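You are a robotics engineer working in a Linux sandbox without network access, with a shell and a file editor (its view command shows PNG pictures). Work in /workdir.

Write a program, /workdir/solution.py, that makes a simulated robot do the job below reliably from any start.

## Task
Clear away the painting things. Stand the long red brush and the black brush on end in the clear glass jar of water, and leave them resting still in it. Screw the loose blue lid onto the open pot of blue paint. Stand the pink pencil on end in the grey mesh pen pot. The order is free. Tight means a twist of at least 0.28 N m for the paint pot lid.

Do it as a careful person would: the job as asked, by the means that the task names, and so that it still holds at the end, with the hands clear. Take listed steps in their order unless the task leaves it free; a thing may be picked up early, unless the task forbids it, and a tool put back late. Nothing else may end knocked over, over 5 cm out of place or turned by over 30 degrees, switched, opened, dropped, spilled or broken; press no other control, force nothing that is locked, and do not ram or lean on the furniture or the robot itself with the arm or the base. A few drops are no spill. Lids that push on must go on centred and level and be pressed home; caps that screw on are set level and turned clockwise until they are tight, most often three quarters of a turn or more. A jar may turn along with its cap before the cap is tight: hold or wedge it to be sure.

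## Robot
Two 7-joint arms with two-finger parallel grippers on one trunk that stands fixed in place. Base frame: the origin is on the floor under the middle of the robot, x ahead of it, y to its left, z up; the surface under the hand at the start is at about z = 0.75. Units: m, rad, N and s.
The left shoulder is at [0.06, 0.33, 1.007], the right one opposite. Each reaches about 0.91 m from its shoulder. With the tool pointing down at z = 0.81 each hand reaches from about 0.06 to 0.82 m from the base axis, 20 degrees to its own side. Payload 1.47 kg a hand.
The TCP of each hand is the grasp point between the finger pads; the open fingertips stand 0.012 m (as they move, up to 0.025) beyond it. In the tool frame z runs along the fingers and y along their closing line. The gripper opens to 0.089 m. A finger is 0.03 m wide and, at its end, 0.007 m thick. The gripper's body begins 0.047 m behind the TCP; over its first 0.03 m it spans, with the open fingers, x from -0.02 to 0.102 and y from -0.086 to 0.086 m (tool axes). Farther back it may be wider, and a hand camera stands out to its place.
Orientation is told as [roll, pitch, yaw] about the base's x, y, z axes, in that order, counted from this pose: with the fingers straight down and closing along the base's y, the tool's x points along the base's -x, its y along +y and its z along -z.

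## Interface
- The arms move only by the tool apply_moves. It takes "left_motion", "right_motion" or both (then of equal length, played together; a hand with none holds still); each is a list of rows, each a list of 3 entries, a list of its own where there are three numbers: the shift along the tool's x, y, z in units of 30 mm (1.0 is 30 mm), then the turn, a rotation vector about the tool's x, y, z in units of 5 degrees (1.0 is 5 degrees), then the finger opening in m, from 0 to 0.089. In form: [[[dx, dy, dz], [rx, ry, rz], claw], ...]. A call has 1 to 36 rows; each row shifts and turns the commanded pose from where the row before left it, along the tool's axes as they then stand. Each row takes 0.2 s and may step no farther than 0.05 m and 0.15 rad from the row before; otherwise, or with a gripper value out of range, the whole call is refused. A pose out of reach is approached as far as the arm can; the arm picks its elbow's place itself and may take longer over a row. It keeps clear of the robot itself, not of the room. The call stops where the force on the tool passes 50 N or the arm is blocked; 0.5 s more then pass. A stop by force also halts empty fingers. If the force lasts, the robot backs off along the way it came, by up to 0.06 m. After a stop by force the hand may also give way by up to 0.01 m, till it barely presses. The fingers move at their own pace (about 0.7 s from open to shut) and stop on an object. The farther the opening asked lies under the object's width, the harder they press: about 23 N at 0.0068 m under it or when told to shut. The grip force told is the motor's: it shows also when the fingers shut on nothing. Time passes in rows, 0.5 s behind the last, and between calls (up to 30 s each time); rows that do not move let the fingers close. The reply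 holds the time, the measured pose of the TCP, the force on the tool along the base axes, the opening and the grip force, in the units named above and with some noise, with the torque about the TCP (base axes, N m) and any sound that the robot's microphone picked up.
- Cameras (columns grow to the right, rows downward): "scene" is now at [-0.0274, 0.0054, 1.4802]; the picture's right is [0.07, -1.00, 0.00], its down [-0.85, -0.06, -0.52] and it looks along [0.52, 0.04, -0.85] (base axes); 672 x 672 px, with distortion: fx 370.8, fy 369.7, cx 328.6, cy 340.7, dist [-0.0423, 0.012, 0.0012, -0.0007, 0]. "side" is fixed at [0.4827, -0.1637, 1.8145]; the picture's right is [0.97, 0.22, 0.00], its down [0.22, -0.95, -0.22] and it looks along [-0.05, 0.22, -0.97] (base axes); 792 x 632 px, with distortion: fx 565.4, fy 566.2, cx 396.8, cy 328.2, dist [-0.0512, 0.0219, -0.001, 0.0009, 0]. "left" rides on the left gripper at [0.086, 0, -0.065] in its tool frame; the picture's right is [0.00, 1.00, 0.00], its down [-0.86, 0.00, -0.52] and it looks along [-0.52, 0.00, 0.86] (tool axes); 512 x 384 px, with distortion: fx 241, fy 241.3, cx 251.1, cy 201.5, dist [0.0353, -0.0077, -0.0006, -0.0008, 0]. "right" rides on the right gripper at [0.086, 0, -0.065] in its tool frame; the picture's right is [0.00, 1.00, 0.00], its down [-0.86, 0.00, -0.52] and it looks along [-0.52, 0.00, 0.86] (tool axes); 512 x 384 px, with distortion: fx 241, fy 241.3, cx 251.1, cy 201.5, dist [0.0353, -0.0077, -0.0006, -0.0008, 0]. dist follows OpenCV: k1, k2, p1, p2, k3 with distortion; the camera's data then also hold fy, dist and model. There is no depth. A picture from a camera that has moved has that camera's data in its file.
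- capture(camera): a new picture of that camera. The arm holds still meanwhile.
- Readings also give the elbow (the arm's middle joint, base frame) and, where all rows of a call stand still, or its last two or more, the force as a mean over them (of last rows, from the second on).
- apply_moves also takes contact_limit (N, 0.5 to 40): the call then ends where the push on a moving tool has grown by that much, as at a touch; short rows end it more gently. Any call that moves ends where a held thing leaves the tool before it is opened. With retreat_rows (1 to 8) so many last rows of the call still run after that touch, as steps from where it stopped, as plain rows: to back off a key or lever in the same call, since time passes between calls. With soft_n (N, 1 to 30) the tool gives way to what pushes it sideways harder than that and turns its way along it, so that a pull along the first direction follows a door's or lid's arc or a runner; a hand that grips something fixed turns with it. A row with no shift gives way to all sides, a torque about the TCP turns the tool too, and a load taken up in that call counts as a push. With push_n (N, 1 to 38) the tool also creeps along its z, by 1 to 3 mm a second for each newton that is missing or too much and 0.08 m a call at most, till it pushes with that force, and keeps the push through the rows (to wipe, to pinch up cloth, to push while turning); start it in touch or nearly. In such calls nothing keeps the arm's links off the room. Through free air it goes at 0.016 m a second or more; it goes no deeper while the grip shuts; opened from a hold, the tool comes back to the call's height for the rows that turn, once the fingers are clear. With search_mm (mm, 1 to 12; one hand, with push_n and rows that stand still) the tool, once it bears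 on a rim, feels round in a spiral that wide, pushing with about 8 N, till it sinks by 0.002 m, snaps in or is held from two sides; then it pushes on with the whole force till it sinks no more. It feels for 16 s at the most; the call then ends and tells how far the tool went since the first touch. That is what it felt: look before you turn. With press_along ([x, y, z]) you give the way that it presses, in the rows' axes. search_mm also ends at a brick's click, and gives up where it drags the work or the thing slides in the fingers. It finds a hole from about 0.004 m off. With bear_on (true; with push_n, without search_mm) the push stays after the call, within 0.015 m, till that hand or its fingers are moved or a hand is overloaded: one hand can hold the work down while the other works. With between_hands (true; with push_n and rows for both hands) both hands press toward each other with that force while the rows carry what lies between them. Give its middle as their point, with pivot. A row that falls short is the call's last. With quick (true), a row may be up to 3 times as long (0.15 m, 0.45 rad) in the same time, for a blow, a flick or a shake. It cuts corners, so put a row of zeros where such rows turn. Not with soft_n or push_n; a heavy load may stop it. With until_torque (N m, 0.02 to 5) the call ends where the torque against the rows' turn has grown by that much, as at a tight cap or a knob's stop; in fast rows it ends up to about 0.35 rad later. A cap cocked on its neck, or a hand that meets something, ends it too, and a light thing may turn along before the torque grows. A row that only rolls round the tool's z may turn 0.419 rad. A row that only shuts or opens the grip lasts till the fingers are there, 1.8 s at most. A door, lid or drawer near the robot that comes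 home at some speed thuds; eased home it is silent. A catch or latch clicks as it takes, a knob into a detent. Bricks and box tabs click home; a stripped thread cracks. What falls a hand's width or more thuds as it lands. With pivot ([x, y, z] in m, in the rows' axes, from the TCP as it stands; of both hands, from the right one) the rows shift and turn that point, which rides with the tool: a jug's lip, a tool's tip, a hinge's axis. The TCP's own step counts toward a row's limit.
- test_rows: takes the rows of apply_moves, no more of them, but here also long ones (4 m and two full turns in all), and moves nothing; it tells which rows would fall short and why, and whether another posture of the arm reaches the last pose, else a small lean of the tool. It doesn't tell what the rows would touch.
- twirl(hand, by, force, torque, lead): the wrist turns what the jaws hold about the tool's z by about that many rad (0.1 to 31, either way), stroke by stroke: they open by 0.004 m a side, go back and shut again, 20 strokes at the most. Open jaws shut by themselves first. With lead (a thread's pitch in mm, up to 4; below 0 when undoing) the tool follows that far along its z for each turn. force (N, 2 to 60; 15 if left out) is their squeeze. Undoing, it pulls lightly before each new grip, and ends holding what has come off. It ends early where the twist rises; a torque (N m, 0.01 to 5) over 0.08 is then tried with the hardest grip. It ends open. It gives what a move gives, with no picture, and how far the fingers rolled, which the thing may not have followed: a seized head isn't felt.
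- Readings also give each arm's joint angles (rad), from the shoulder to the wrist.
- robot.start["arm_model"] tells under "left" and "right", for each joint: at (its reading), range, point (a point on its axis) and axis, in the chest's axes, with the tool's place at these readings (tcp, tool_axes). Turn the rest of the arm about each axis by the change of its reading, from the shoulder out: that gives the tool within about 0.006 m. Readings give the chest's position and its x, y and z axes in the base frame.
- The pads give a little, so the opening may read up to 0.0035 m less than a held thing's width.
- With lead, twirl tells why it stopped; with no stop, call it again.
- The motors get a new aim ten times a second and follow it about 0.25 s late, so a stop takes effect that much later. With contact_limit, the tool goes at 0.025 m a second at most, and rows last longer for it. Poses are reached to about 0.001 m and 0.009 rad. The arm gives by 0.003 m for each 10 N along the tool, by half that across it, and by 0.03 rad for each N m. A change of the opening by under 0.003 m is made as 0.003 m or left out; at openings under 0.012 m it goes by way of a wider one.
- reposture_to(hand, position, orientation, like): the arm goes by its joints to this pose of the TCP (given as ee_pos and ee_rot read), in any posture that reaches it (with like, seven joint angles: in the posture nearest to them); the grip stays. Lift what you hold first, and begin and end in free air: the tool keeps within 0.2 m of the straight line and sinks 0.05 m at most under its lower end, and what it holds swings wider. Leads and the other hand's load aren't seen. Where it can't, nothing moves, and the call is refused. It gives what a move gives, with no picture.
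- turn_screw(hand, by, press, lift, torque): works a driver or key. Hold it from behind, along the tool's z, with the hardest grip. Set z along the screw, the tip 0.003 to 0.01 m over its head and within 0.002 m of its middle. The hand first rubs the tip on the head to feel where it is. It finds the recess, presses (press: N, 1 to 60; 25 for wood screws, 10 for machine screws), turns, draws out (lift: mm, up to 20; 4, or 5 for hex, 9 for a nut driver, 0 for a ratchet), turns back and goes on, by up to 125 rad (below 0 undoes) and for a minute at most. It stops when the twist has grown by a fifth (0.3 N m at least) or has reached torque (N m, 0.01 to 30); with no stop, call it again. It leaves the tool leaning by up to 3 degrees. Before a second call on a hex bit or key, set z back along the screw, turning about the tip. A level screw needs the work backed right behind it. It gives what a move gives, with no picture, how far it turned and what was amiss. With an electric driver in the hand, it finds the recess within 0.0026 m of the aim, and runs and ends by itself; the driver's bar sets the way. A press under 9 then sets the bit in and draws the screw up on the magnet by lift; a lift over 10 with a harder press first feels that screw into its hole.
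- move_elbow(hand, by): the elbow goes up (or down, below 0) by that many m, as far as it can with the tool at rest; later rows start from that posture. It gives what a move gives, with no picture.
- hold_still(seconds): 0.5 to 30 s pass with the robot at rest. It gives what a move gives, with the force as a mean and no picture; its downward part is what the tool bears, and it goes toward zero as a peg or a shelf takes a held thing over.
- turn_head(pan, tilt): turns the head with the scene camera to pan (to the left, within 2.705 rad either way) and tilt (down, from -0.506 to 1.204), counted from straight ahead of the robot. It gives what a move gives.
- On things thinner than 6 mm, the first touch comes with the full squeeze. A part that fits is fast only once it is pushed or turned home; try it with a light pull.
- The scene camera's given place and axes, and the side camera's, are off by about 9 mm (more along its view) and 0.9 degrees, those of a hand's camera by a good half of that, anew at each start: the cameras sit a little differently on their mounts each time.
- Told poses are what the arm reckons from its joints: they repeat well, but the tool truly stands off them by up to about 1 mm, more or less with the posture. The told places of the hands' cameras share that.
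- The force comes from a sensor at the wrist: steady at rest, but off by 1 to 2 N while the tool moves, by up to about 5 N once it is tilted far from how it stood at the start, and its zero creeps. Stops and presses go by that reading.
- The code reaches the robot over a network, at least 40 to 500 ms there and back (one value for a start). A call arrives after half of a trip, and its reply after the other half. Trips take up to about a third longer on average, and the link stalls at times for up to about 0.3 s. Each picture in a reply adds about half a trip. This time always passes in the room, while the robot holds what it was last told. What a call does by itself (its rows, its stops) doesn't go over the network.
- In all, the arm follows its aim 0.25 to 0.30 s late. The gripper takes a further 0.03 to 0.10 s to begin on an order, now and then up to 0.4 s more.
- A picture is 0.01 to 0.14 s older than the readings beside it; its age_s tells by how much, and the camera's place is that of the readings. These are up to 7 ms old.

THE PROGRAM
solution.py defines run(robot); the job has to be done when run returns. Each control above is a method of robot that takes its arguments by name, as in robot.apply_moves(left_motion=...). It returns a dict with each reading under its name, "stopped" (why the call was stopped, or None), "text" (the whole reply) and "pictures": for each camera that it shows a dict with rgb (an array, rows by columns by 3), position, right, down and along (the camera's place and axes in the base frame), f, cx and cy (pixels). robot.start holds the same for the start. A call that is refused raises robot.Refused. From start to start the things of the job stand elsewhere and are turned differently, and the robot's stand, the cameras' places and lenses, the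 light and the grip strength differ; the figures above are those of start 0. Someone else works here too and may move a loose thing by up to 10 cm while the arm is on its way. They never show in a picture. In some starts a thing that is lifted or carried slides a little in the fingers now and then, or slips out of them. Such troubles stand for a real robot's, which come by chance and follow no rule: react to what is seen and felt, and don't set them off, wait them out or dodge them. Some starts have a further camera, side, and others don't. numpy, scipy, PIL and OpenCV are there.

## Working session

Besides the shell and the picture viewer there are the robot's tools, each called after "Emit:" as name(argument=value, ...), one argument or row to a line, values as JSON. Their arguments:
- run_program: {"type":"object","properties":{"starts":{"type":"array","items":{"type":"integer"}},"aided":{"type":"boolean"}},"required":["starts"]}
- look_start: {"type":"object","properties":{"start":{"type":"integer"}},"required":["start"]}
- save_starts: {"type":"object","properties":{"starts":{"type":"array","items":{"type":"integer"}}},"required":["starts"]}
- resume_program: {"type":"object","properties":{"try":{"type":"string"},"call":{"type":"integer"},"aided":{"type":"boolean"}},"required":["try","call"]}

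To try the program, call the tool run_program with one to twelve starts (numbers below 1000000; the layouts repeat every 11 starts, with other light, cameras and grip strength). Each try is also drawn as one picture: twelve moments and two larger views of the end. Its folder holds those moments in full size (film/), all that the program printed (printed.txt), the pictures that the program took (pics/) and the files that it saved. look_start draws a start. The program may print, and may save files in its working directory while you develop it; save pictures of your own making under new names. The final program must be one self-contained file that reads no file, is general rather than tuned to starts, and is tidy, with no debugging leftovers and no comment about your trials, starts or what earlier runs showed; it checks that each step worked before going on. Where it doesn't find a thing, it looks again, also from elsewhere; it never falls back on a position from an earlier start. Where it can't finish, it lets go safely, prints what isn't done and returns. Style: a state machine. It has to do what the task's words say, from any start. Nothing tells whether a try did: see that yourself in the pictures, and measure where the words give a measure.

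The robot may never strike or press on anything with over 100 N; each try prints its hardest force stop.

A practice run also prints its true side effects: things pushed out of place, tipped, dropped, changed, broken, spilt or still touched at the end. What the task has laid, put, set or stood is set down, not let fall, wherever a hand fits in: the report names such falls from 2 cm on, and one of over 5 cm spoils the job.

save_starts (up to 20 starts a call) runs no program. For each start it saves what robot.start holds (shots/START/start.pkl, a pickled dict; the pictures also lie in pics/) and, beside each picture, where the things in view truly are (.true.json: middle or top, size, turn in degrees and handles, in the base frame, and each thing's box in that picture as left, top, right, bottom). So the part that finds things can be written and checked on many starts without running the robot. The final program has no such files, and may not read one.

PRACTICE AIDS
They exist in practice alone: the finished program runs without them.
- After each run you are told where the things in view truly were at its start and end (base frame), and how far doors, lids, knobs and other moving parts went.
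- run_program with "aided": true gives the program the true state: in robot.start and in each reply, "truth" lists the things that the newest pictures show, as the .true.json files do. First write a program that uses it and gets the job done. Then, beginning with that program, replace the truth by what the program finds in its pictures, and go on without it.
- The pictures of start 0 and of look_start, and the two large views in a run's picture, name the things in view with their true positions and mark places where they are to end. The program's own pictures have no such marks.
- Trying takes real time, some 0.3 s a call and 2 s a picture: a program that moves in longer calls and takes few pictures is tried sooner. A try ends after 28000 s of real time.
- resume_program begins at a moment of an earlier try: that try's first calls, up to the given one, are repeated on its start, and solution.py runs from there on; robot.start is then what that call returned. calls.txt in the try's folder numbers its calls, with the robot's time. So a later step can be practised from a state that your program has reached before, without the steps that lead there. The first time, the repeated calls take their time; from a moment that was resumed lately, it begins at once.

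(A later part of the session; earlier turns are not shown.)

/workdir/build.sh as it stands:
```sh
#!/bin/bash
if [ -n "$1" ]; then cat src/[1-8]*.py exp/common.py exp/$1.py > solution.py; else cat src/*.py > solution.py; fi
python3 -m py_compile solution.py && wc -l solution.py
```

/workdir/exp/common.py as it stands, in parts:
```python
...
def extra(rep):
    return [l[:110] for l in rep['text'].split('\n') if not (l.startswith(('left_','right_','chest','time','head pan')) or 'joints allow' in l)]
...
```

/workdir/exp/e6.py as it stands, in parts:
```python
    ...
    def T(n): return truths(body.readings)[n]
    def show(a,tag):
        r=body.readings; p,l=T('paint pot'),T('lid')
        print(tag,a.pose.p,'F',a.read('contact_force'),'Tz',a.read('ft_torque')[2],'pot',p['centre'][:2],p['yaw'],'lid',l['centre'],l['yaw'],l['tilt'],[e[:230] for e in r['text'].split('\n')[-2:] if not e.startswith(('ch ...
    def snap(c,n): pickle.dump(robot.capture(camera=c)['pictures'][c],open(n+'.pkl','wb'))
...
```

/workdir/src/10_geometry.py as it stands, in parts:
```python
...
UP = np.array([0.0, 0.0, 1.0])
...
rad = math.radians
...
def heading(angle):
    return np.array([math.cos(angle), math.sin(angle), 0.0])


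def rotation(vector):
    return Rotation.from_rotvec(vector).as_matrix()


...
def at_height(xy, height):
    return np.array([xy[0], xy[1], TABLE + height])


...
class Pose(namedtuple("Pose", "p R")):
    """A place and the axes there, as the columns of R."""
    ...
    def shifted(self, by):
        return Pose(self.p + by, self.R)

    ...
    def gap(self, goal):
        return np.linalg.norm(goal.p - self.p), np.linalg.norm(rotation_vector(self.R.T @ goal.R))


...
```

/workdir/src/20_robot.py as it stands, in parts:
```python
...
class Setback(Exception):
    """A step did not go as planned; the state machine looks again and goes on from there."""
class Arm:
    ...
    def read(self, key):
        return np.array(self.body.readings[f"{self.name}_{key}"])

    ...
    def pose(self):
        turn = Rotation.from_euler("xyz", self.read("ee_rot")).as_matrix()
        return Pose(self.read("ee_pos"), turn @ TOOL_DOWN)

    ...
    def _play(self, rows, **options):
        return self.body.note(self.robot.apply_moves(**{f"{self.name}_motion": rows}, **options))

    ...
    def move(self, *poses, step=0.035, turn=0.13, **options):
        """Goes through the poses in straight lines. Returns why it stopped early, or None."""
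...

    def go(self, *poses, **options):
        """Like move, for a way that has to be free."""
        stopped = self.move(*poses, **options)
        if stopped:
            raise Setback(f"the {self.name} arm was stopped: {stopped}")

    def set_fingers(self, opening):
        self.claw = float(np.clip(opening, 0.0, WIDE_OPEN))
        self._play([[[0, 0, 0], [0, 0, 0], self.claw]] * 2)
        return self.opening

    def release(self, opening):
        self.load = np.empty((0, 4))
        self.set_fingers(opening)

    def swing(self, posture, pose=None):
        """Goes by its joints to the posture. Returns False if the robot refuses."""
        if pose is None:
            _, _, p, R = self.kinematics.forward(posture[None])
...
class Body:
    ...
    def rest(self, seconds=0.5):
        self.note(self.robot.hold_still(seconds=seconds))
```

```bash
cd /workdir; cat src/30_scene.py exp/common.py exp/e5.py exp/e6.py
```

```text
# ------------------------------------------------------------------------ what is where

Round = namedtuple("Round", "radius height bore floor")
ROUNDS = {
    "jar": Round(0.033, 0.088, 0.029, 0.007),
    "pen pot": Round(0.040, 0.098, 0.037, 0.004),
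    "paint pot": Round(0.026, 0.055, 0.0, 0.0),
    "lid": Round(0.024, 0.012, 0.0, 0.0),
}
Slender = namedtuple("Slender", "length radius grips vessel")
STICKS = {
    "pencil": Slender(0.150, 0.0035, (0.126, 0.120), "pen pot"),
    "black brush": Slender(0.180, 0.0036, (0.116, 0.124, 0.110), "jar"),
    "red brush": Slender(0.225, 0.0046, (0.126, 0.138, 0.116), "jar"),
}
CLUTTER_HEIGHT = 0.035


class Stick(namedtuple("Stick", "foot top")):
    """A brush or pencil by its two ends. The foot of a brush is the tip of its bristles."""

    @property
    def direction(self):
        return unit(self.top - self.foot)

    @property
    def middle(self):
        return (self.foot + self.top) / 2

    def point(self, from_foot):
        return self.foot + np.multiply.outer(from_foot, self.direction)

    def balls(self, radius):
        return np.array(ball_chain(self.foot, self.top, radius, 30))


def cylinder_distance(points, xy, radius, top):
    outward = np.hypot(points[..., 0] - xy[0], points[..., 1] - xy[1]) - radius
    upward = points[..., 2] - top
    return np.hypot(np.maximum(outward, 0), np.maximum(upward, 0)) + np.minimum(np.maximum(outward, upward), 0)


class Scene:
    """The things of the job as last seen, and everything else that the arms must keep off."""

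    def __init__(self):
        self.rounds = {}
        self.sticks = {}
        self.clutter = None

    def clearance(self, balls, ignore=()):
        """The least gap between the balls (last two axes) and whatever is not ignored."""
        points = balls[..., :3]
        gaps = [cylinder_distance(points, (-0.03, 0.0), 0.08, 1.6)]
        if "table" not in ignore:
            gaps.append(points[..., 2] - TABLE)
        if "clutter" not in ignore and self.clutter is not None:
            gaps.append(np.hypot(self.clutter.distance(points),
                                 np.maximum(points[..., 2] - TABLE - CLUTTER_HEIGHT, 0)))
        gaps += [cylinder_distance(points, xy, ROUNDS[name].radius, TABLE + ROUNDS[name].height)
                 for name, xy in self.rounds.items() if name not in ignore]
        gaps += [segment_distance(points, *stick) - STICKS[name].radius
                 for name, stick in self.sticks.items() if name not in ignore]
        return (np.min(gaps, axis=0) - balls[..., 3]).min(axis=-1)

    def path_clearance(self, shape, poses, ignore=()):
        path = subdivide(poses, 0.015, 0.12)
        balls = place_balls(shape, np.array([a.p for a in path]), np.array([a.R for a in path]))
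        return float(self.clearance(balls, ignore).min())


def gap_between(balls, others):
    """The least gap between the balls (last two axes) and one set of others."""
    gaps = np.full(balls.shape[:-1], np.inf)
    for radius in np.unique(others[:, 3]):
        near, _ = cKDTree(others[others[:, 3] == radius, :3]).query(balls[..., :3], distance_upper_bound=0.3)
        gaps = np.minimum(gaps, near - radius)
    return (gaps - balls[..., 3]).min(axis=-1)


# ----------------------------------------------------------------------------- planning

Route = namedtuple("Route", "cost poses detail")
Plan = namedtuple("Plan", "cost arm route postures")
USUAL_POSTURE = np.array([0.4, 0.2, -0.2, 1.9, 0.0, 1.0, 0.0])
POSTURE_SPREAD = np.array([0.7, 0.5, 0.7, 0.4, 1.1, 0.6, 1.8])


def tightness(gap, wanted):
    """The cost of passing nearer to something than wanted."""
    return 3.0 * max(0.0, 1.0 - gap / wanted) ** 2


class Planner:
    """Chooses among routes (tool poses joined by straight lines) and travels to their start."""

    def __init__(self, body, scene):
        self.body, self.scene = body, scene
        self.random = np.random.default_rng(0)

    def plans(self, arm, routes, most=48, tries=14):
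        """The routes that the arm can follow, the best first, each with its postures."""
        routes = sorted(routes, key=lambda route: route.cost)
        for first in range(0, len(routes), most):
            found = self._follow(arm, routes[first:first + most], tries)
            if found:
                return found
        return []

    def _follow(self, arm, routes, tries):
        kinematics = arm.kinematics
        count = len(routes) * tries
        postures = USUAL_POSTURE + self.random.normal(size=(count, 7)) * POSTURE_SPREAD
        postures[::tries] = arm.posture
        postures = np.clip(postures, kinematics.low + 0.1, kinematics.high - 0.1)
        alive, strain, passed = np.ones(count, bool), np.zeros(count), []
        for k in range(len(routes[0].poses)):
            p = np.repeat([route.poses[k].p for route in routes], tries, axis=0)
            R = np.repeat([route.poses[k].R for route in routes], tries, axis=0)
            before = postures
            postures, reached = kinematics.solve(p, R, postures, 8 if k else 25)
            points, axes, _, _ = kinematics.forward(postures)
            room = self.scene.clearance(kinematics.link_balls(points, axes))
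            margin = kinematics.limit_margin(postures)
            alive &= reached & (margin > 0.12) & (room > 0.012) & (postures[:, 3] > 0.6)
            alive &= (postures[:, 3] < 2.85) & (points[:, 3, 2] > TABLE + 0.25)
            if k:
                alive &= np.abs(postures - before).max(axis=1) < 1.2
            strain = np.maximum(strain, 2.0 * np.maximum(0, 0.5 - margin) + 15 * np.maximum(0, 0.06 - room)
                                + 3.0 * (1.32 - points[:, 3, 2]) + 0.12 * np.abs(postures[:, 2])
                                + 1.5 * np.maximum(0, 0.12 - arm.side * points[:, 3, 1])
                                + 0.8 * np.maximum(0, np.abs(postures[:, 3] - 1.8) - 0.6))
            passed.append(postures)
        passed = np.stack(passed, axis=1)
        cost = strain + 0.03 * np.abs(passed[:, 0] - arm.posture).sum(axis=1)
        cost = np.where(alive, cost, np.inf).reshape(len(routes), tries)
        found = [Plan(route.cost + cost[i].min(), arm, route, passed[i * tries + cost[i].argmin()])
                 for i, route in enumerate(routes) if np.isfinite(cost[i].min())]
        return sorted(found, key=lambda plan: plan.cost)

    def arm_balls(self, arm, postures, opening=None):
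        points, axes, p, R = arm.kinematics.forward(postures)
        return np.concatenate([Kinematics.link_balls(points, axes), place_balls(arm.shape(opening), p, R)], axis=1)

    def room(self, arm, postures):
        """How far the whole arm keeps from the scene, the other arm and its own base."""
        balls = self.arm_balls(arm, postures)
        room = np.minimum(self.scene.clearance(balls), gap_between(balls, self.body.other(arm).balls()))
        far_end = balls[:, 7:]
        for each in self.body.arms.values():
            base = cylinder_distance(far_end, each.kinematics.shoulder, 0.075, each.kinematics.shoulder[2] + 0.07)
            room = np.minimum(room, (base - far_end[..., 3]).min(axis=1))
        reach = (np.hypot(balls[..., 0] - 0.2, 0.8 * balls[..., 1]) + balls[..., 3]).max(axis=1)
        return np.minimum(room, 0.8 - reach)

    def _leg_is_free(self, arm, a, b):
        postures = np.linspace(a, b, 3 + int(np.abs(b - a).max() / 0.05))
        room = self.room(arm, postures)
        steps = np.arange(len(room))
        wanted = np.minimum(0.04, np.minimum(room[0] + 0.004 * steps, room[-1] + 0.004 * steps[::-1]) - 0.006)
        return bool(np.all(room >= wanted))

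    def _raised(self, arm, posture, by):
        _, _, p, R = arm.kinematics.forward(posture[None])
        raised, reached = arm.kinematics.solve(p + by * UP, R, posture[None], 12)
        return [raised[0]] if reached[0] else []

    def _ways(self, arm, goal):
        start = arm.posture
        yield [goal]
        for by in (0.07, 0.15):
            out, into = self._raised(arm, start, by), self._raised(arm, goal, by)
            yield from (out + [goal], into + [goal], out + into + [goal])
        kinematics = arm.kinematics
        for spread in np.linspace(0.15, 0.7, 40):
            via = (start + goal) / 2 + self.random.normal(size=7) * spread
            via[1] -= 0.3
            via = np.clip(via, kinematics.low + 0.15, kinematics.high - 0.15)
            if self.room(arm, via[None])[0] > 0.05:
                yield from ([via, goal], out + [via] + into + [goal])

    def travel(self, plan):
        """Takes the arm to the start of the plan's route. Returns False if no way is free."""
        arm, goal = plan.arm, plan.postures[0]
        if self.room(arm, goal[None])[0] < 0.008:
            return False
        for way in self._ways(arm, goal):
            if all(self._leg_is_free(arm, a, b) for a, b in zip([arm.posture] + way, way)):
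                return all(arm.swing(via) for via in way[:-1]) and arm.swing(goal, plan.route.poses[0])
        return False

    def begin(self, plans, what):
        """Travels to the start of the best plan that the robot agrees to, and returns that plan."""
        for plan in plans[:6]:
            if self.travel(plan) and (len(plan.route.poses) < 2 or plan.arm.reaches(*plan.route.poses[1:])):
                return plan
        raise Setback(f"found no way to {what}")

    def park(self, arm):
        """Puts the arm out of the way, high at its own side."""
        place = np.array([0.34, 0.50 * arm.side, TABLE + 0.33])
        if np.linalg.norm(arm.pose.p - place) > 0.01:
            routes = [Route(0.0, [Pose(place, tool_axes(-UP, heading(rad(a))))], None) for a in range(0, 360, 45)]
            self.begin(self.plans(arm, routes), f"park the {arm.name} arm")


import pickle, time
np.set_printoptions(precision=4, suppress=True, linewidth=160)
NAMES={'art brush':'red brush','paste brush':'black brush','coloured pencil':'pencil','rinsing jar':'jar','pen pot':'pen pot','paint pot':'paint pot','paint pot lid':'lid'}
def extra(rep):
    return [l[:110] for l in rep['text'].split('\n') if not (l.startswith(('left_','right_','chest','time','head pan')) or 'joints allow' in l)]
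def truths(rep):
    return {NAMES[t['name']]:t for t in rep.get('truth',[]) if t['name'] in NAMES and not (t['name']=='coloured pencil' and t['centre'][0]>0.85)}
def true_scene(scene,rep):
    for n,t in truths(rep).items():
        if n in ROUNDS: scene.rounds[n]=np.array(t['centre'][:2])
        elif t['centre'][2]<0.76:
            d=heading(rad(t['yaw']))*STICKS[n].length/2; c=at_height(t['centre'],STICKS[n].radius); scene.sticks[n]=Stick(c+d,c-d)
def run(robot):
    body=Body(robot); scene=Scene(); pl=Planner(body,scene); true_scene(scene,robot.start)
    log=open('log.txt','w')
    def show(a,tag,n):
        r=body.readings; t=truths(r).get(n)
        print(tag,r['time'],a.pose.p,'F',a.read('contact_force'),a.opening,a.read('grasp_force'),t and {k:v for k,v in t.items() if k not in('name','size')},t and a.pose.local(t['centre']),extra(r),file=log,flush=True)
    def snap(c,n): pickle.dump(robot.capture(camera=c)['pictures'][c],open(n+'.pkl','wb'))
    for name,hand in (('pencil','right'),('black brush','right'),('red brush','left')):
        arm=body.arms[hand]; kind=STICKS[name]; pl.park(body.other(arm))
        snap('side','s'); true_scene(scene,robot.capture(camera='side'))
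        st=scene.sticks[name]; routes=[]
        for k,g in enumerate(kind.grips+(0.06,0.05)):
          for s in ([st,Stick(st.top,st.foot)] if name=='pencil' else [st]):
            R=tool_axes(-UP,s.direction); P=Pose(at_height(s.point(g),fingertip(0.018)+0.0006),R)
            c=scene.path_clearance(hand_balls(0.02),[P.shifted(UP*0.15),P],('table',name))
            if c>0.002: routes.append(Route(0.2*k+tightness(c,0.02),[P.shifted(UP*0.15),P],(g,s,c)))
        t0=time.time(); plan=pl.begin(pl.plans(arm,routes),'pick'); g,s,c=plan.route.detail; print(name,'pick',g,c,plan.postures[0],time.time()-t0,file=log)
        P=plan.route.poses[1]; arm.set_fingers(0.02); snap(hand,name[0]+'0'); arm.go(P.shifted(UP*0.008)); print(arm.move(P.shifted(-UP*0.002),step=0.001,contact_limit=2),file=log); show(arm,'down',name)
        arm.go(Pose(arm.pose.p+UP*0.0006,P.R)); arm.set_fingers(0); show(arm,'grip',name); snap(hand,name[0]+'1')
        held=Stick(arm.pose.local(s.foot),arm.pose.local(s.top)); del scene.sticks[name]
        arm.go(plan.route.poses[0]); arm.load=held.balls(kind.radius); show(arm,'up',name)
        if g<0.1: arm.go(P); arm.release(0.02); arm.go(plan.route.poses[0]); continue
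        v=ROUNDS[kind.vessel]; xy=scene.rounds[kind.vessel]; routes=[]
        for az in range(0,360,15):
          for side in (0,-0.009,0.009):
            for roll in (0,-25,25):
                u=heading(rad(az)); w=np.cross(UP,u)
                foot=at_height(xy,v.floor)-u*0.013+w*side; mouth=at_height(xy,v.height)+u*(math.sqrt((v.bore-kind.radius-0.004)**2-side**2))+w*side
                d=unit(mouth-foot); R=rotation(d*rad(roll))@tool_axes(np.cross(d,np.cross(u,d)),d)
                P=Pose(foot-R@held.foot,R); out=P.shifted(d*0.12); back=P.shifted(-R[:,2]*0.05)
                c=scene.path_clearance(hand_balls(0.02),[out,P,back,back.shifted(UP*0.1)])
                c2=scene.path_clearance(arm.load,[out,P],('table',kind.vessel))
                if c>0.004 and c2>0.002: routes.append(Route(abs(roll)/80+abs(side)*30+tightness(c,0.03)+tightness(c2,0.008),[out,P,back,back.shifted(UP*0.1)],(az,side,roll,c,c2,Stick(foot,foot+d*kind.length))))
        t0=time.time(); plans=pl.plans(arm,routes,most=300,tries=8); plan=pl.begin(plans,'place'); print('place',len(routes),len(plans),plan.cost,plan.route.detail[:5],plan.postures[0],time.time()-t0,file=log)
        out,P,back,up=plan.route.poses; d=plan.route.detail[5].direction
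        snap('side',name[0]+'2'); snap(hand,name[0]+'3'); body.rest(); show(arm,'out',name)
        arm.go(P.shifted(d*0.015),step=0.02); print(arm.move(P.shifted(-d*0.012),step=0.002,contact_limit=2),file=log); show(arm,'in',name); print('   depth',(arm.pose.p-P.p),file=log)
        arm.release(0.02); show(arm,'open',name); arm.go(back,up); snap('side',name[0]+'4'); scene.sticks[name]=plan.route.detail[5]
        for i in range(3): body.rest(2); show(arm,'rest',name)
        pl.park(arm)
    body.rest(20); snap('side','end'); body.rest(); print(truths(body.readings),file=log)
def run(robot):
    body=Body(robot); scene=Scene(); pl=Planner(body,scene); true_scene(scene,robot.start)
    log=open('log.txt','w'); L,Rr=body.arms['left'],body.arms['right']
    def T(n): return truths(body.readings)[n]
    def show(a,tag):
        r=body.readings; p,l=T('paint pot'),T('lid')
        print(tag,a.pose.p,'F',a.read('contact_force'),'Tz',a.read('ft_torque')[2],'pot',p['centre'][:2],p['yaw'],'lid',l['centre'],l['yaw'],l['tilt'],[e[:230] for e in r['text'].split('\n')[-2:] if not e.startswith(('chest','head'))],file=log,flush=True)
    def snap(c,n): pickle.dump(robot.capture(camera=c)['pictures'][c],open(n+'.pkl','wb'))
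    pl.park(Rr); lid=scene.rounds['lid']; pot=scene.rounds['paint pot']
    routes=[Route(0,[Pose(at_height(pot,0.15),tool_axes(-UP,heading(rad(a-60*k)))) for k in range(6)],None) for a in range(0,360,10)]
    R=pl.begin(pl.plans(L,routes),'x').route.poses[0].R
    L.go(Pose(at_height(lid,0.15),R)); L.set_fingers(0.064); L.go(Pose(at_height(lid,0.0235),R)); L.set_fingers(0.04); L.go(Pose(at_height(lid,0.1),R),Pose(at_height(pot,0.1),R)); snap('left','a')
    for k,(off,search) in enumerate([(2,0),(3,0),(5,0),(2,1),(3,1),(0,0)]):
        body.rest(); d=np.array(T('paint pot')['centre'])-T('lid')['centre']; d[2]=0
        L.go(Pose(at_height(L.aim.p+d+heading(k*2.0)*off/1000,0.085),R)); show(L,f'--- off {off} search {search}')
        L.move(L.aim.shifted(-UP*0.025),step=0.002,contact_limit=3); show(L,'touch')
        if search:
            body.note(L._play([[[0,0,0],[0,0,0],L.claw]]*3,push_n=8,search_mm=5)); L.aim=L.pose; show(L,'search')
        L.set_fingers(0.064); show(L,'open'); snap('left',f'b{k}')
        c=np.array(T('lid')['centre']); L.go(Pose(c+UP*0.0165,R)); L.set_fingers(0.04)
        if off: L.go(L.aim.shifted(UP*0.03))
    for i in range(10):
        s=L.move(L.aim.turned([0,0,-rad(30)],L.aim.p),turn=0.15,push_n=20,bear_on=True); show(L,'turn')
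        if L.read('ft_torque')[2]>0.09: break
    L.set_fingers(0.064); show(L,'open'); L.go(L.aim.shifted(UP*0.1))
    pot=np.array(T('paint pot')['centre']); del scene.rounds['lid']; scene.rounds['paint pot']=pot[:2]
    u=heading(rad(70)); p=rad(26); t=rad(25)
    Rh=tool_axes(math.cos(p)*u-math.sin(p)*UP,UP)
    tipc=at_height(pot,0.003+0.016*math.cos(p))+u*(0.011-0.016*math.sin(p))
    hold=Pose(tipc-Rh[:,2]*fingertip(0.052),Rh); pre=hold.shifted(-u*0.06+UP*0.03); hov=pre.shifted(UP*0.12)
    Rl=tool_axes(-math.sin(t)*u-math.cos(t)*UP,u)
    axis=at_height(pot,0.044); grip=Pose(axis-Rl[:,2]*fingertip(0.047),Rl)
    g0=grip.turned([0,0,rad(18)],axis); g1=grip.turned([0,0,-rad(18)],axis); lh=g0.shifted(-g0.R[:,2]*0.1+u*0.04)
    pl.begin(pl.plans(L,[Route(0,[lh,g0,g1],None)],tries=100),'l'); pl.begin(pl.plans(Rr,[Route(0,[hov,pre,hold],None)],tries=100),'r')
    Rr.set_fingers(0.07); Rr.go(pre); Rr.go(hold,step=0.01,contact_limit=6); Rr.set_fingers(0.04)
    def tw(a): return a.read('ft_torque')[2]+np.cross(a.pose.p-axis,a.read('contact_force'))[2]
    for stroke in range(8):
        L.set_fingers(0.06); L.go(g0.shifted(-g0.R[:,2]*0.03),g0,step=0.01,contact_limit=6); z=(tw(L),tw(Rr)); L.set_fingers(0.04)
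        for i in range(9):
            s=L.move(L.aim.turned([0,0,-rad(4)],axis)); a=tw(L)-z[0]
            print('   stroke',stroke,i,'twist %.3f %.3f'%(a,tw(Rr)-z[1]),T('paint pot')['yaw'],T('lid')['yaw'],T('lid')['centre'],s,extra(body.readings),file=log)
            if s or a>0.75: break
        if s or a>0.75: break
        L.set_fingers(0.06); L.go(L.aim.shifted(-L.aim.R[:,2]*0.03))
    L.set_fingers(0.06); show(L,'open'); L.move(L.aim.shifted(-L.aim.R[:,2]*0.08)); Rr.set_fingers(0.07); Rr.move(pre,hov); show(Rr,'end')
```

```bash
cd /workdir; python3 - <<'EOF'
s=open('exp/e6.py').read()
a=s.index("    for k,(off,search)"); b=s.index("    for i in range(10):")
new='''    for k,(off,search) in enumerate([(1,0),(1.5,0),(2,1),(3,1),(1.5,1),(0,0)]):
        body.rest(); d=np.array(T('paint pot')['centre'])-T('lid')['centre']; d[2]=0
        L.go(Pose(at_height(L.aim.p+d+heading(k*2.0)*off/1000,0.085),R)); show(L,f'--- off {off} search {search}')
        L.move(L.aim.shifted(-UP*0.03),step=0.002,contact_limit=3); show(L,'touch')
        if search:
            r=L._play([[[0,0,0],[0,0,0],L.claw]]*3,push_n=8,search_mm=4); L.aim=L.pose; show(L,'search'); print(extra(r),file=log)
        snap('left',f'b{k}')
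        if off: L.go(L.aim.shifted(UP*0.02))
'''
open('exp/e7.py','w').write(s[:a]+new+s[b:])
EOF
./build.sh e7
```

```text
577 solution.py
```

Emit:
run_program(
  starts=[1],
  aided=true,
)

```text
start 1: the program crashed; ended at 70 s after 31 calls; force stops 0; side effects: paint blue/cap is still touched; picture: runs/009_start1/film.png
truly, at the start (base frame, m): art brush middle [0.589, 0.292, 0.755], turned -98.0 degrees; rinsing jar middle [0.496, -0.029, 0.794], turned -99.0 degrees; paste brush middle [0.503, -0.431, 0.754], turned -5.0 degrees; paint pot middle [0.642, 0.085, 0.775], turned 152.0 degrees; coloured pencil middle [0.697, -0.035, 0.753], turned -33.0 degrees; pen pot middle [0.566, -0.221, 0.799], turned -149.0 degrees; paint pot lid middle [0.5, 0.15, 0.756], turned -90.0 degrees; paper swim ring middle [0.685, -0.265, 0.75], its own corners [[0.674, -0.254, 0.75], [0.674, -0.276, 0.75], [0.696, -0.276, 0.75], [0.696, -0.254, 0.75]], 100% lying open; paper swim ring middle [0.68, -0.335, 0.75], its own corners [[0.669, -0.324, 0.75], [0.669, -0.346, 0.75], [0.691, -0.346, 0.75], [0.691, -0.324, 0.75]], 100% lying open
truly, at the end (base frame, m): art brush middle [0.589, 0.292, 0.755], turned -98.0 degrees; rinsing jar middle [0.496, -0.029, 0.794], turned -99.0 degrees; paste brush middle [0.503, -0.431, 0.754], turned -5.0 degrees; paint pot middle [0.637, 0.087, 0.789], turned 152.0 degrees; coloured pencil middle [0.697, -0.035, 0.753], turned -33.0 degrees; pen pot middle [0.566, -0.221, 0.799], turned -149.0 degrees; paint pot lid middle [0.638, 0.087, 0.814], turned -90.0 degrees; paper slide middle [0.756, 0.113, 0.761], its own corners [[0.7, 0.158, 0.758], [0.685, 0.123, 0.758], [0.794, 0.082, 0.75], [0.805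, 0.107, 0.75]], 75% lying open; black binder clip jaw middle [0.816, 0.05, 0.758], turned to -0.0 degrees (shut 0.0, open 38.0); black binder clip upper wire middle [0.822, 0.043, 0.766], turned to -0.0 degrees (shut 0.0, open 160.0); binder clip middle [0.817, 0.048, 0.758], turned -50.0 degrees; black binder clip lower wire middle [0.825, 0.039, 0.751], turned to -0.0 degrees (shut 0.0, open 160.0); paper air bed middle [0.796, -0.048, 0.75], its own corners [[0.78, -0.043, 0.75], [0.786, -0.062, 0.75], [0.816, -0.051, 0.75], [0.81, -0.033, 0.75]], 100% lying open; paper swim ring middle [0.793, -0.052, 0.75], its own corners [[0.782, -0.041, 0.75], [0.782, -0.063, 0.75], [0.804, -0.063, 0.75], [0.804, -0.041, 0.75]], 100% lying open; paper parasol middle [0.862, -0.076, 0.774], turned -75.0 degrees; coloured pencil middle [0.952, 0.095, 0.753], turned 4.0 degrees
truly, parts that move: black binder clip jaw turns from 0 (shut) to 38 (open) degrees: -0 at the start, -0 to -0 on the way, -0 at the end; black binder clip upper wire turns from 0 (shut) to 160 (open) degrees: -0 at the start, -0 to -0 on the way, -0 at the end; black binder clip lower wire turns from 0 (shut) to 160 (open) degrees: -0 at the start, -0 to -0 on the way, -0 at the end
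Traceback (most recent call last):
  File "solution.py", line 553, in run
    if off: L.go(L.aim.shifted(UP*0.02))
            ~~~~^^^^^^^^^^^^^^^^^^^^^^^^
  File "solution.py", line 268, in go
    raise Setback(f"the {self.name} arm was stopped: {stopped}")
<run_path>.Setback: the left arm was stopped: fell short
```

```bash
cd /workdir; cat runs/009_start1/log.txt; ls runs/009_start1
```

```text
--- off 1 search 0 [0.6442 0.0848 0.8356] F [-0.1  0.4  0.1] Tz 0.0 pot [0.642, 0.085] 152.0 lid [0.644, 0.085, 0.818] -90.0 0 []
touch [0.6437 0.0848 0.8232] F [-0.4  0.   0.6] Tz 0.01 pot [0.642, 0.085] 152.0 lid [0.643, 0.085, 0.806] -90.0 0 ["stopped in row 9 (left hand): the force on the tool changed by as much as was asked; the commanded pose now lies on the row's line, as far along as the tool got"]
--- off 1.5 search 0 [0.6411 0.0863 0.835 ] F [-0.5 -0.4  0.2] Tz 0.0 pot [0.642, 0.085] 152.0 lid [0.641, 0.086, 0.818] -90.0 1 []
touch [0.6413 0.0856 0.8233] F [-0.5 -0.4  0.6] Tz 0.0 pot [0.642, 0.085] 152.0 lid [0.641, 0.086, 0.806] -90.0 0 ["stopped in row 9 (left hand): the force on the tool changed by as much as was asked; the commanded pose now lies on the row's line, as far along as the tool got"]
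--- off 2 search 1 [0.6414 0.0837 0.8356] F [-0.1  0.2  0. ] Tz 0.0 pot [0.642, 0.085] 151.0 lid [0.641, 0.084, 0.818] -90.0 0 []
touch [0.6415 0.0836 0.8231] F [ 0.2 -0.4  0.2] Tz 0.0 pot [0.642, 0.085] 151.0 lid [0.641, 0.084, 0.806] -90.0 0 ["stopped in row 9 (left hand): the force on the tool changed by as much as was asked; the commanded pose now lies on the row's line, as far along as the tool got"]
search [0.6386 0.0888 0.817 ] F [-0.9 -0.1  0.9] Tz 0.0 pot [0.638, 0.088] 150.0 lid [0.638, 0.088, 0.801] -90.0 0 ['stopped in row 3 (left hand): it sank and bears again, or is held from two sides; the commanded pose is now the measured one']
['the left tool went since the first touch: [-0.0032, 0.0053, -0.0061]', 'stopped in row 3 (left hand): it sank and bears again, or is held from two sides; the commanded pose is now th']
--- off 3 search 1 [0.6411 0.0881 0.8356] F [-0.4 -0.2 -1.2] Tz 0.0 pot [0.641, 0.088] 150.0 lid [0.641, 0.088, 0.819] -90.0 0 []
touch [0.6411 0.0878 0.8169] F [-0.1  0.2  0. ] Tz 0.01 pot [0.641, 0.088] 150.0 lid [0.641, 0.087, 0.801] -90.0 0 ["stopped in row 12 (left hand): the force on the tool changed by as much as was asked; the commanded pose now lies on the row's line, as far along as the tool got"]
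search [0.6408 0.0871 0.8169] F [1.5 1.5 5.5] Tz -0.02 pot [0.641, 0.087] 152.0 lid [0.641, 0.087, 0.801] -91.0 0 []
['the left tool went since the first touch: [-0.0009, -0.0007, 0.0]']
a.pkl
b0.pkl
b1.pkl
b2.pkl
b3.pkl
calls.txt
film
film.png
log.txt
pics
printed.txt
solution.py
```

```bash
cd /workdir; tail -12 runs/009_start1/calls.txt | cut -c1-400; cat runs/009_start1/printed.txt | head
```

```text
20 33.4 s hold_still
21 34.4 s apply_moves
22 37.0 s apply_moves
23 44.0 s apply_moves
24 44.3 s capture
25 45.6 s apply_moves
26 46.8 s hold_still
27 47.8 s apply_moves
28 51.1 s apply_moves
29 68.5 s apply_moves
30 68.7 s capture
31 70.0 s apply_moves
Traceback (most recent call last):
  File "solution.py", line 553, in run
    if off: L.go(L.aim.shifted(UP*0.02))
            ~~~~^^^^^^^^^^^^^^^^^^^^^^^^
  File "solution.py", line 268, in go
    raise Setback(f"the {self.name} arm was stopped: {stopped}")
```

View /workdir/runs/009_start1/film.png

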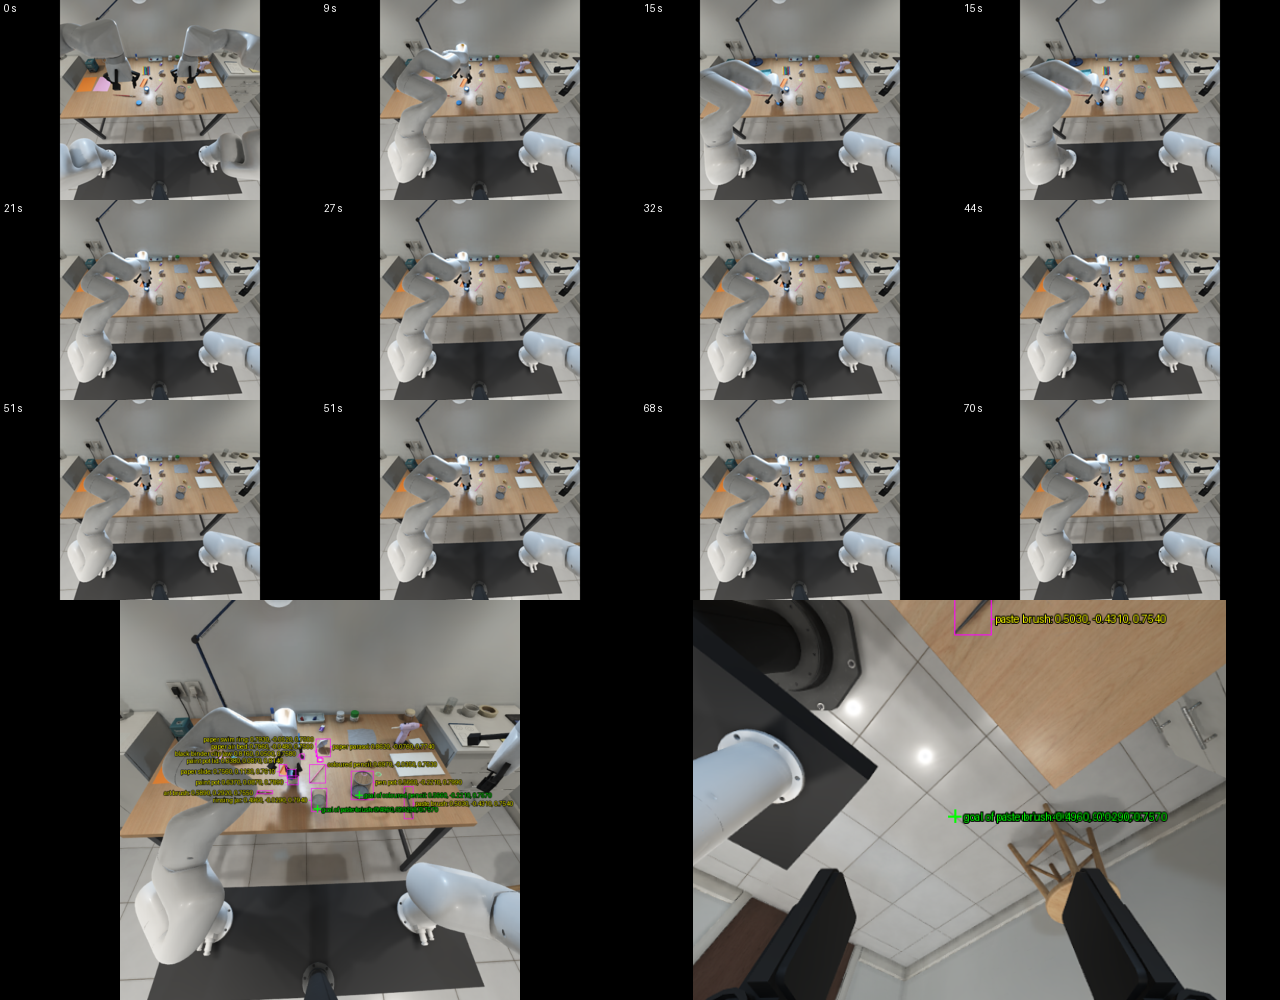

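```bash
cd /workdir
python3 - <<'EOF'
s=open('src/20_robot.py').read()
old=s[s.index("    def go(self"):s.index("    def set_fingers")]
new='''    def go(self, *poses, **options):
        """Like move, for a way that has to be free."""
        stopped = self.move(*poses, **options)
        if stopped == "fell short" and self.pose.gap(poses[-1])[0] < 0.015:
            stopped = self.move(poses[-1], **options)
        if stopped:
            raise Setback(f"the {self.name} arm was stopped: {stopped}")

    def settle(self, pose):
        """Goes to the pose and takes out what the arm is left short of it."""
        self.go(pose)
        for _ in range(3):
            error = pose.p - self.pose.p
            if np.linalg.norm(error[:2]) < 0.0002:
                break
            self.go(self.aim.shifted(error))

'''
open('src/20_robot.py','w').write(s.replace(old,new))
s=open('exp/e6.py').read()
a=s.index("    L.go(Pose(at_height(lid,0.15),R))"); b=s.index("    for i in range(10):")
new='''    R90=rotation([0,0,-rad(90)])@R
    def centre(xy,h,w):
        L.set_fingers(0.07); L.go(Pose(at_height(xy,0.12),R90)); L.settle(Pose(at_height(xy,h),R90)); L.set_fingers(w); show(L,'c90'); L.set_fingers(0.07)
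        L.go(Pose(at_height(xy,h),R)); L.settle(Pose(at_height(xy,h),R)); L.set_fingers(w); show(L,'c0')
    centre(pot,0.04,0.045); L.set_fingers(0.07); L.go(Pose(at_height(pot,0.12),R)); centre(lid,0.0235,0.04)
    L.go(Pose(at_height(lid,0.1),R),Pose(at_height(pot,0.1),R)); snap('left','a')
    for k,off in enumerate([2,1.6,1.3,1.1,0.9,0.7,0.5,0.3,0]):
        L.settle(Pose(at_height(pot+np.array([0,off/1000]),0.076),R)); show(L,f'--- off {off}')
        L.move(L.aim.shifted(-UP*0.02),step=0.001,contact_limit=3); show(L,'touch'); print('    ',(L.pose.p[:2]-pot)*1000,file=log)
        snap('left',f'b{k}')
        if T('lid')['centre'][2]<0.804: break
'''
open('exp/e8.py','w').write(s[:a]+new+s[b:])
EOF
./build.sh e8
```

```text
590 solution.py
```

Emit:
run_program(
  starts=[1],
  aided=true,
)

```text
start 1: the program crashed; ended at 102 s after 66 calls; force stops 0; side effects: none; picture: runs/010_start1/film.png
truly, at the start (base frame, m): art brush middle [0.589, 0.292, 0.755], turned -98.0 degrees; rinsing jar middle [0.496, -0.029, 0.794], turned -99.0 degrees; paste brush middle [0.503, -0.431, 0.754], turned -5.0 degrees; paint pot middle [0.642, 0.085, 0.775], turned 152.0 degrees; coloured pencil middle [0.697, -0.035, 0.753], turned -33.0 degrees; pen pot middle [0.566, -0.221, 0.799], turned -149.0 degrees; paint pot lid middle [0.5, 0.15, 0.756], turned -90.0 degrees; paper swim ring middle [0.685, -0.265, 0.75], its own corners [[0.674, -0.254, 0.75], [0.674, -0.276, 0.75], [0.696, -0.276, 0.75], [0.696, -0.254, 0.75]], 100% lying open; paper swim ring middle [0.68, -0.335, 0.75], its own corners [[0.669, -0.324, 0.75], [0.669, -0.346, 0.75], [0.691, -0.346, 0.75], [0.691, -0.324, 0.75]], 100% lying open
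truly, at the end (base frame, m): art brush middle [0.589, 0.292, 0.755], turned -98.0 degrees; rinsing jar middle [0.496, -0.029, 0.794], turned -99.0 degrees; paste brush middle [0.503, -0.431, 0.754], turned -5.0 degrees; paint pot middle [0.646, 0.084, 0.775], turned 128.0 degrees; coloured pencil middle [0.697, -0.035, 0.753], turned -33.0 degrees; pen pot middle [0.566, -0.221, 0.799], turned -149.0 degrees; paint pot lid middle [0.646, 0.084, 0.798], turned 1.0 degrees; paper slide middle [0.756, 0.113, 0.761], its own corners [[0.7, 0.158, 0.758], [0.685, 0.123, 0.758], [0.794, 0.082, 0.75], [0.805, 0.107, 0.75]], 75% lying open; black binder clip jaw middle [0.816, 0.05, 0.758], turned to -0.0 degrees (shut 0.0, open 38.0); black binder clip upper wire middle [0.822, 0.043, 0.766], turned to -0.0 degrees (shut 0.0, open 160.0); binder clip middle [0.817, 0.048, 0.758], turned -50.0 degrees; black binder clip lower wire middle [0.825, 0.039, 0.751], turned to -0.0 degrees (shut 0.0, open 160.0); paper swim ring middle [0.793, -0.052, 0.75], its own corners [[0.782, -0.041, 0.75], [0.782, -0.063, 0.75], [0.804, -0.063, 0.75], [0.804, -0.041, 0.75]], 100% lying open; paper air bed middle [0.796, -0.048, 0.75], its own corners [[0.78, -0.043, 0.75], [0.786, -0.062, 0.75], [0.816, -0.051, 0.75], [0.81, -0.033, 0.75]], 100% lying open; paper parasol middle [0.862, -0.076, 0.774], turned -75.0 degrees; coloured pencil middle [0.952, 0.095, 0.753], turned 4.0 degrees
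truly, parts that move: black binder clip jaw turns from 0 (shut) to 38 (open) degrees: -0 at the start, -0 to -0 on the way, -0 at the end; black binder clip upper wire turns from 0 (shut) to 160 (open) degrees: -0 at the start, -0 to -0 on the way, -0 at the end; black binder clip lower wire turns from 0 (shut) to 160 (open) degrees: -0 at the start, -0 to -0 on the way, -0 at the end
Traceback (most recent call last):
  File "solution.py", line 570, in run
    L.set_fingers(0.064); show(L,'open'); L.go(L.aim.shifted(UP*0.1))
                                          ~~~~^^^^^^^^^^^^^^^^^^^^^^^
  File "solution.py", line 270, in go
    raise Setback(f"the {self.name} arm was stopped: {stopped}")
<run_path>.Setback: the left arm was stopped: fell short
```

```bash
cd /workdir; cut -c1-260 runs/010_start1/log.txt | sed 's/the force on the tool changed.*/CL/'; tail -5 runs/010_start1/calls.txt
```

```text
c90 [0.6423 0.0849 0.7906] F [-0.8 -0.2  1.5] Tz -0.01 pot [0.643, 0.084] 151.0 lid [0.5, 0.15, 0.756] -90.0 0 []
c0 [0.6414 0.0848 0.7896] F [-0.5 -0.2 -0.1] Tz 0.0 pot [0.642, 0.084] 151.0 lid [0.5, 0.15, 0.756] -90.0 0 []
c90 [0.5008 0.1507 0.7744] F [-0.3 -0.1  0. ] Tz 0.01 pot [0.642, 0.084] 151.0 lid [0.5, 0.15, 0.756] -90.0 0 []
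c0 [0.5003 0.1498 0.7738] F [-0.2  0.  -0.1] Tz 0.0 pot [0.642, 0.084] 151.0 lid [0.5, 0.149, 0.756] -90.0 0 []
--- off 2 [0.6417 0.0868 0.8257] F [-0.6 -0.4 -0.5] Tz 0.0 pot [0.642, 0.084] 151.0 lid [0.642, 0.086, 0.808] -90.0 0 []
touch [0.6416 0.0866 0.8234] F [-0.3  0.1  0.2] Tz 0.0 pot [0.642, 0.084] 151.0 lid [0.642, 0.086, 0.806] -90.0 0 ["stopped in row 6 (left hand): CL
     [-0.4  1.6]
--- off 1.6 [0.6419 0.0867 0.8264] F [-0.4 -0.2 -0.6] Tz 0.0 pot [0.642, 0.084] 151.0 lid [0.642, 0.086, 0.809] -90.0 0 []
touch [0.642  0.0864 0.8235] F [-0.2  0.   0.3] Tz 0.0 pot [0.642, 0.084] 151.0 lid [0.642, 0.086, 0.806] -90.0 0 ["stopped in row 6 (left hand): CL
     [0.  1.4]
--- off 1.3 [0.6421 0.0864 0.8266] F [-0.4 -0.6 -0.2] Tz -0.01 pot [0.642, 0.084] 151.0 lid [0.642, 0.086, 0.809] -90.0 0 []
touch [0.642  0.0864 0.8233] F [ 0.2 -0.2  0.5] Tz 0.01 pot [0.642, 0.084] 151.0 lid [0.642, 0.086, 0.806] -90.0 0 ["stopped in row 7 (left hand): CL
     [0.  1.4]
--- off 1.1 [0.6421 0.0862 0.8256] F [-0.2  0.1 -0.1] Tz 0.0 pot [0.642, 0.084] 151.0 lid [0.642, 0.086, 0.808] -90.0 1 []
touch [0.6421 0.0862 0.8236] F [ 0.  -0.1  0.2] Tz 0.0 pot [0.642, 0.084] 151.0 lid [0.642, 0.086, 0.806] -90.0 1 ["stopped in row 6 (left hand): CL
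     [0.1 1.2]
--- off 0.9 [0.6415 0.0858 0.827 ] F [-0.1  0.1 -0.8] Tz 0.0 pot [0.642, 0.084] 151.0 lid [0.642, 0.085, 0.81] -90.0 0 []
touch [0.6417 0.0859 0.8179] F [-0.1  0.2 -0.4] Tz 0.01 pot [0.642, 0.085] 151.0 lid [0.642, 0.085, 0.801] -90.0 0 ["stopped in row 10 (left hand): CL
     [-0.3  0.9]
turn [0.6447 0.0857 0.8175] F [-4.9  2.5 18.6] Tz 0.05 pot [0.645, 0.085] 142.0 lid [0.645, 0.085, 0.8] -120.0 0 []
turn [0.6451 0.0856 0.817 ] F [-4.9  2.7 18.8] Tz 0.05 pot [0.645, 0.085] 142.0 lid [0.645, 0.085, 0.8] -150.0 0 []
turn [0.6452 0.0854 0.8166] F [-4.3  2.4 18.9] Tz 0.04 pot [0.645, 0.085] 142.0 lid [0.645, 0.085, 0.8] -180.0 0 []
turn [0.6454 0.0853 0.8161] F [-4.4  3.  18.7] Tz 0.04 pot [0.645, 0.085] 142.0 lid [0.645, 0.085, 0.799] 150.0 0 []
turn [0.6455 0.0853 0.8154] F [-4.6  2.9 19.1] Tz 0.05 pot [0.645, 0.085] 141.0 lid [0.645, 0.085, 0.799] 120.0 0 []
turn [0.6455 0.085  0.8146] F [-3.9  2.2 18.8] Tz 0.06 pot [0.645, 0.085] 141.0 lid [0.645, 0.085, 0.799] 90.0 0 []
turn [0.6457 0.0849 0.8135] F [-4.1  2.7 19.1] Tz 0.03 pot [0.646, 0.085] 141.0 lid [0.646, 0.085, 0.798] 60.0 0 []
turn [0.6456 0.0848 0.8132] F [-4.   2.1 18.8] Tz 0.06 pot [0.646, 0.085] 141.0 lid [0.646, 0.085, 0.798] 30.0 0 []
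turn [0.6462 0.0837 0.8108] F [-0.3  0.6 15.5] Tz 0.1 pot [0.647, 0.083] 129.0 lid [0.647, 0.083, 0.798] 1.0 0 []
open [0.6415 0.0857 0.796 ] F [-0.3 -0.2  0. ] Tz 0.01 pot [0.646, 0.084] 128.0 lid [0.646, 0.084, 0.798] 1.0 0 []
62 95.6 s apply_moves
63 97.2 s apply_moves
64 98.8 s apply_moves
65 100.2 s apply_moves
66 101.6 s apply_moves
```

```bash
cd /workdir
python3 - <<'EOF'
s=open('src/20_robot.py').read()
s=s.replace('''        self._play([[[0, 0, 0], [0, 0, 0], self.claw]] * 2)
        return self.opening''','''        self._play([[[0, 0, 0], [0, 0, 0], self.claw]] * 2)
        if self.pose.gap(self.aim)[0] > 0.003:
            self.aim = self.pose
        return self.opening''')
open('src/20_robot.py','w').write(s)
s=open('exp/e8.py').read()
s=s.replace("[2,1.6,1.3,1.1,0.9,0.7,0.5,0.3,0]","[0]")
s=s.replace("    L.go(Pose(at_height(lid,0.1),R),Pose(at_height(pot,0.1),R)); snap","    for w in (0.044,0.04,0.035,0.03,0.02,0.01,0,0.03): L.set_fingers(w); print(w,L.opening,L.read('grasp_force'),file=log)\n    L.go(Pose(at_height(lid,0.1),R),Pose(at_height(pot,0.1),R)); snap")
a=s.index("    for i in range(10):"); b=s.index("    L.set_fingers(0.064); show(L,'open'); L.go(L.aim.shifted(UP*0.1))")
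new='''    still=[[0,0,0],[0,0,0],L.claw]
    r=L._play([still]*5+[[[0,0,0],[0,0,2],L.claw]]*21,push_n=12); L.aim=L.pose; show(L,'turn'); print(extra(r),file=log); body.rest(); show(L,'rest')
'''
open('exp/e9.py','w').write((s[:a]+new+s[b:]).replace("L.set_fingers(0.04)\n        for i in range(9)","L.set_fingers(0.03)\n        for i in range(9)").replace("Rr.set_fingers(0.04)","Rr.set_fingers(0.035)"))
EOF
./build.sh e9
```

```text
592 solution.py
```

Emit:
run_program(
  starts=[1],
  aided=true,
)

```text
start 1: the program ran to its end; ended at 180 s after 118 calls; force stops 0; side effects: none; picture: runs/011_start1/film.png
truly, at the start (base frame, m): art brush middle [0.589, 0.292, 0.755], turned -98.0 degrees; rinsing jar middle [0.496, -0.029, 0.794], turned -99.0 degrees; paste brush middle [0.503, -0.431, 0.754], turned -5.0 degrees; paint pot middle [0.642, 0.085, 0.775], turned 152.0 degrees; coloured pencil middle [0.697, -0.035, 0.753], turned -33.0 degrees; pen pot middle [0.566, -0.221, 0.799], turned -149.0 degrees; paint pot lid middle [0.5, 0.15, 0.756], turned -90.0 degrees; paper swim ring middle [0.685, -0.265, 0.75], its own corners [[0.674, -0.254, 0.75], [0.674, -0.276, 0.75], [0.696, -0.276, 0.75], [0.696, -0.254, 0.75]], 100% lying open; paper swim ring middle [0.68, -0.335, 0.75], its own corners [[0.669, -0.324, 0.75], [0.669, -0.346, 0.75], [0.691, -0.346, 0.75], [0.691, -0.324, 0.75]], 100% lying open
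truly, at the end (base frame, m): art brush middle [0.589, 0.292, 0.755], turned -98.0 degrees; rinsing jar middle [0.495, -0.029, 0.794], turned -99.0 degrees; paste brush middle [0.503, -0.431, 0.754], turned -5.0 degrees; paint pot middle [0.648, 0.092, 0.775], turned 98.0 degrees; coloured pencil middle [0.697, -0.035, 0.753], turned -33.0 degrees; pen pot middle [0.566, -0.221, 0.799], turned -149.0 degrees; paint pot lid middle [0.648, 0.092, 0.797], turned -63.0 degrees; paper slide middle [0.756, 0.113, 0.761], its own corners [[0.7, 0.158, 0.758], [0.685, 0.123, 0.758], [0.794, 0.082, 0.75], [0.805, 0.107, 0.75]], 75% lying open; black binder clip jaw middle [0.816, 0.05, 0.758], turned to -0.0 degrees (shut 0.0, open 38.0); black binder clip upper wire middle [0.822, 0.043, 0.766], turned to -0.0 degrees (shut 0.0, open 160.0); binder clip middle [0.817, 0.048, 0.758], turned -50.0 degrees; black binder clip lower wire middle [0.825, 0.039, 0.751], turned to -0.0 degrees (shut 0.0, open 160.0); paper air bed middle [0.796, -0.048, 0.75], its own corners [[0.78, -0.043, 0.75], [0.786, -0.062, 0.75], [0.816, -0.051, 0.75], [0.81, -0.033, 0.75]], 100% lying open; paper swim ring middle [0.793, -0.052, 0.75], its own corners [[0.782, -0.041, 0.75], [0.782, -0.063, 0.75], [0.804, -0.063, 0.75], [0.804, -0.041, 0.75]], 100% lying open; paper parasol middle [0.862, -0.076, 0.774], turned -75.0 degrees; coloured pencil middle [0.952, 0.095, 0.753], turned 4.0 degrees
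truly, parts that move: black binder clip jaw turns from 0 (shut) to 38 (open) degrees: -0 at the start, -0 to -0 on the way, -0 at the end; black binder clip upper wire turns from 0 (shut) to 160 (open) degrees: -0 at the start, -0 to -0 on the way, -0 at the end; black binder clip lower wire turns from 0 (shut) to 160 (open) degrees: -0 at the start, -0 to -0 on the way, -0 at the end
```

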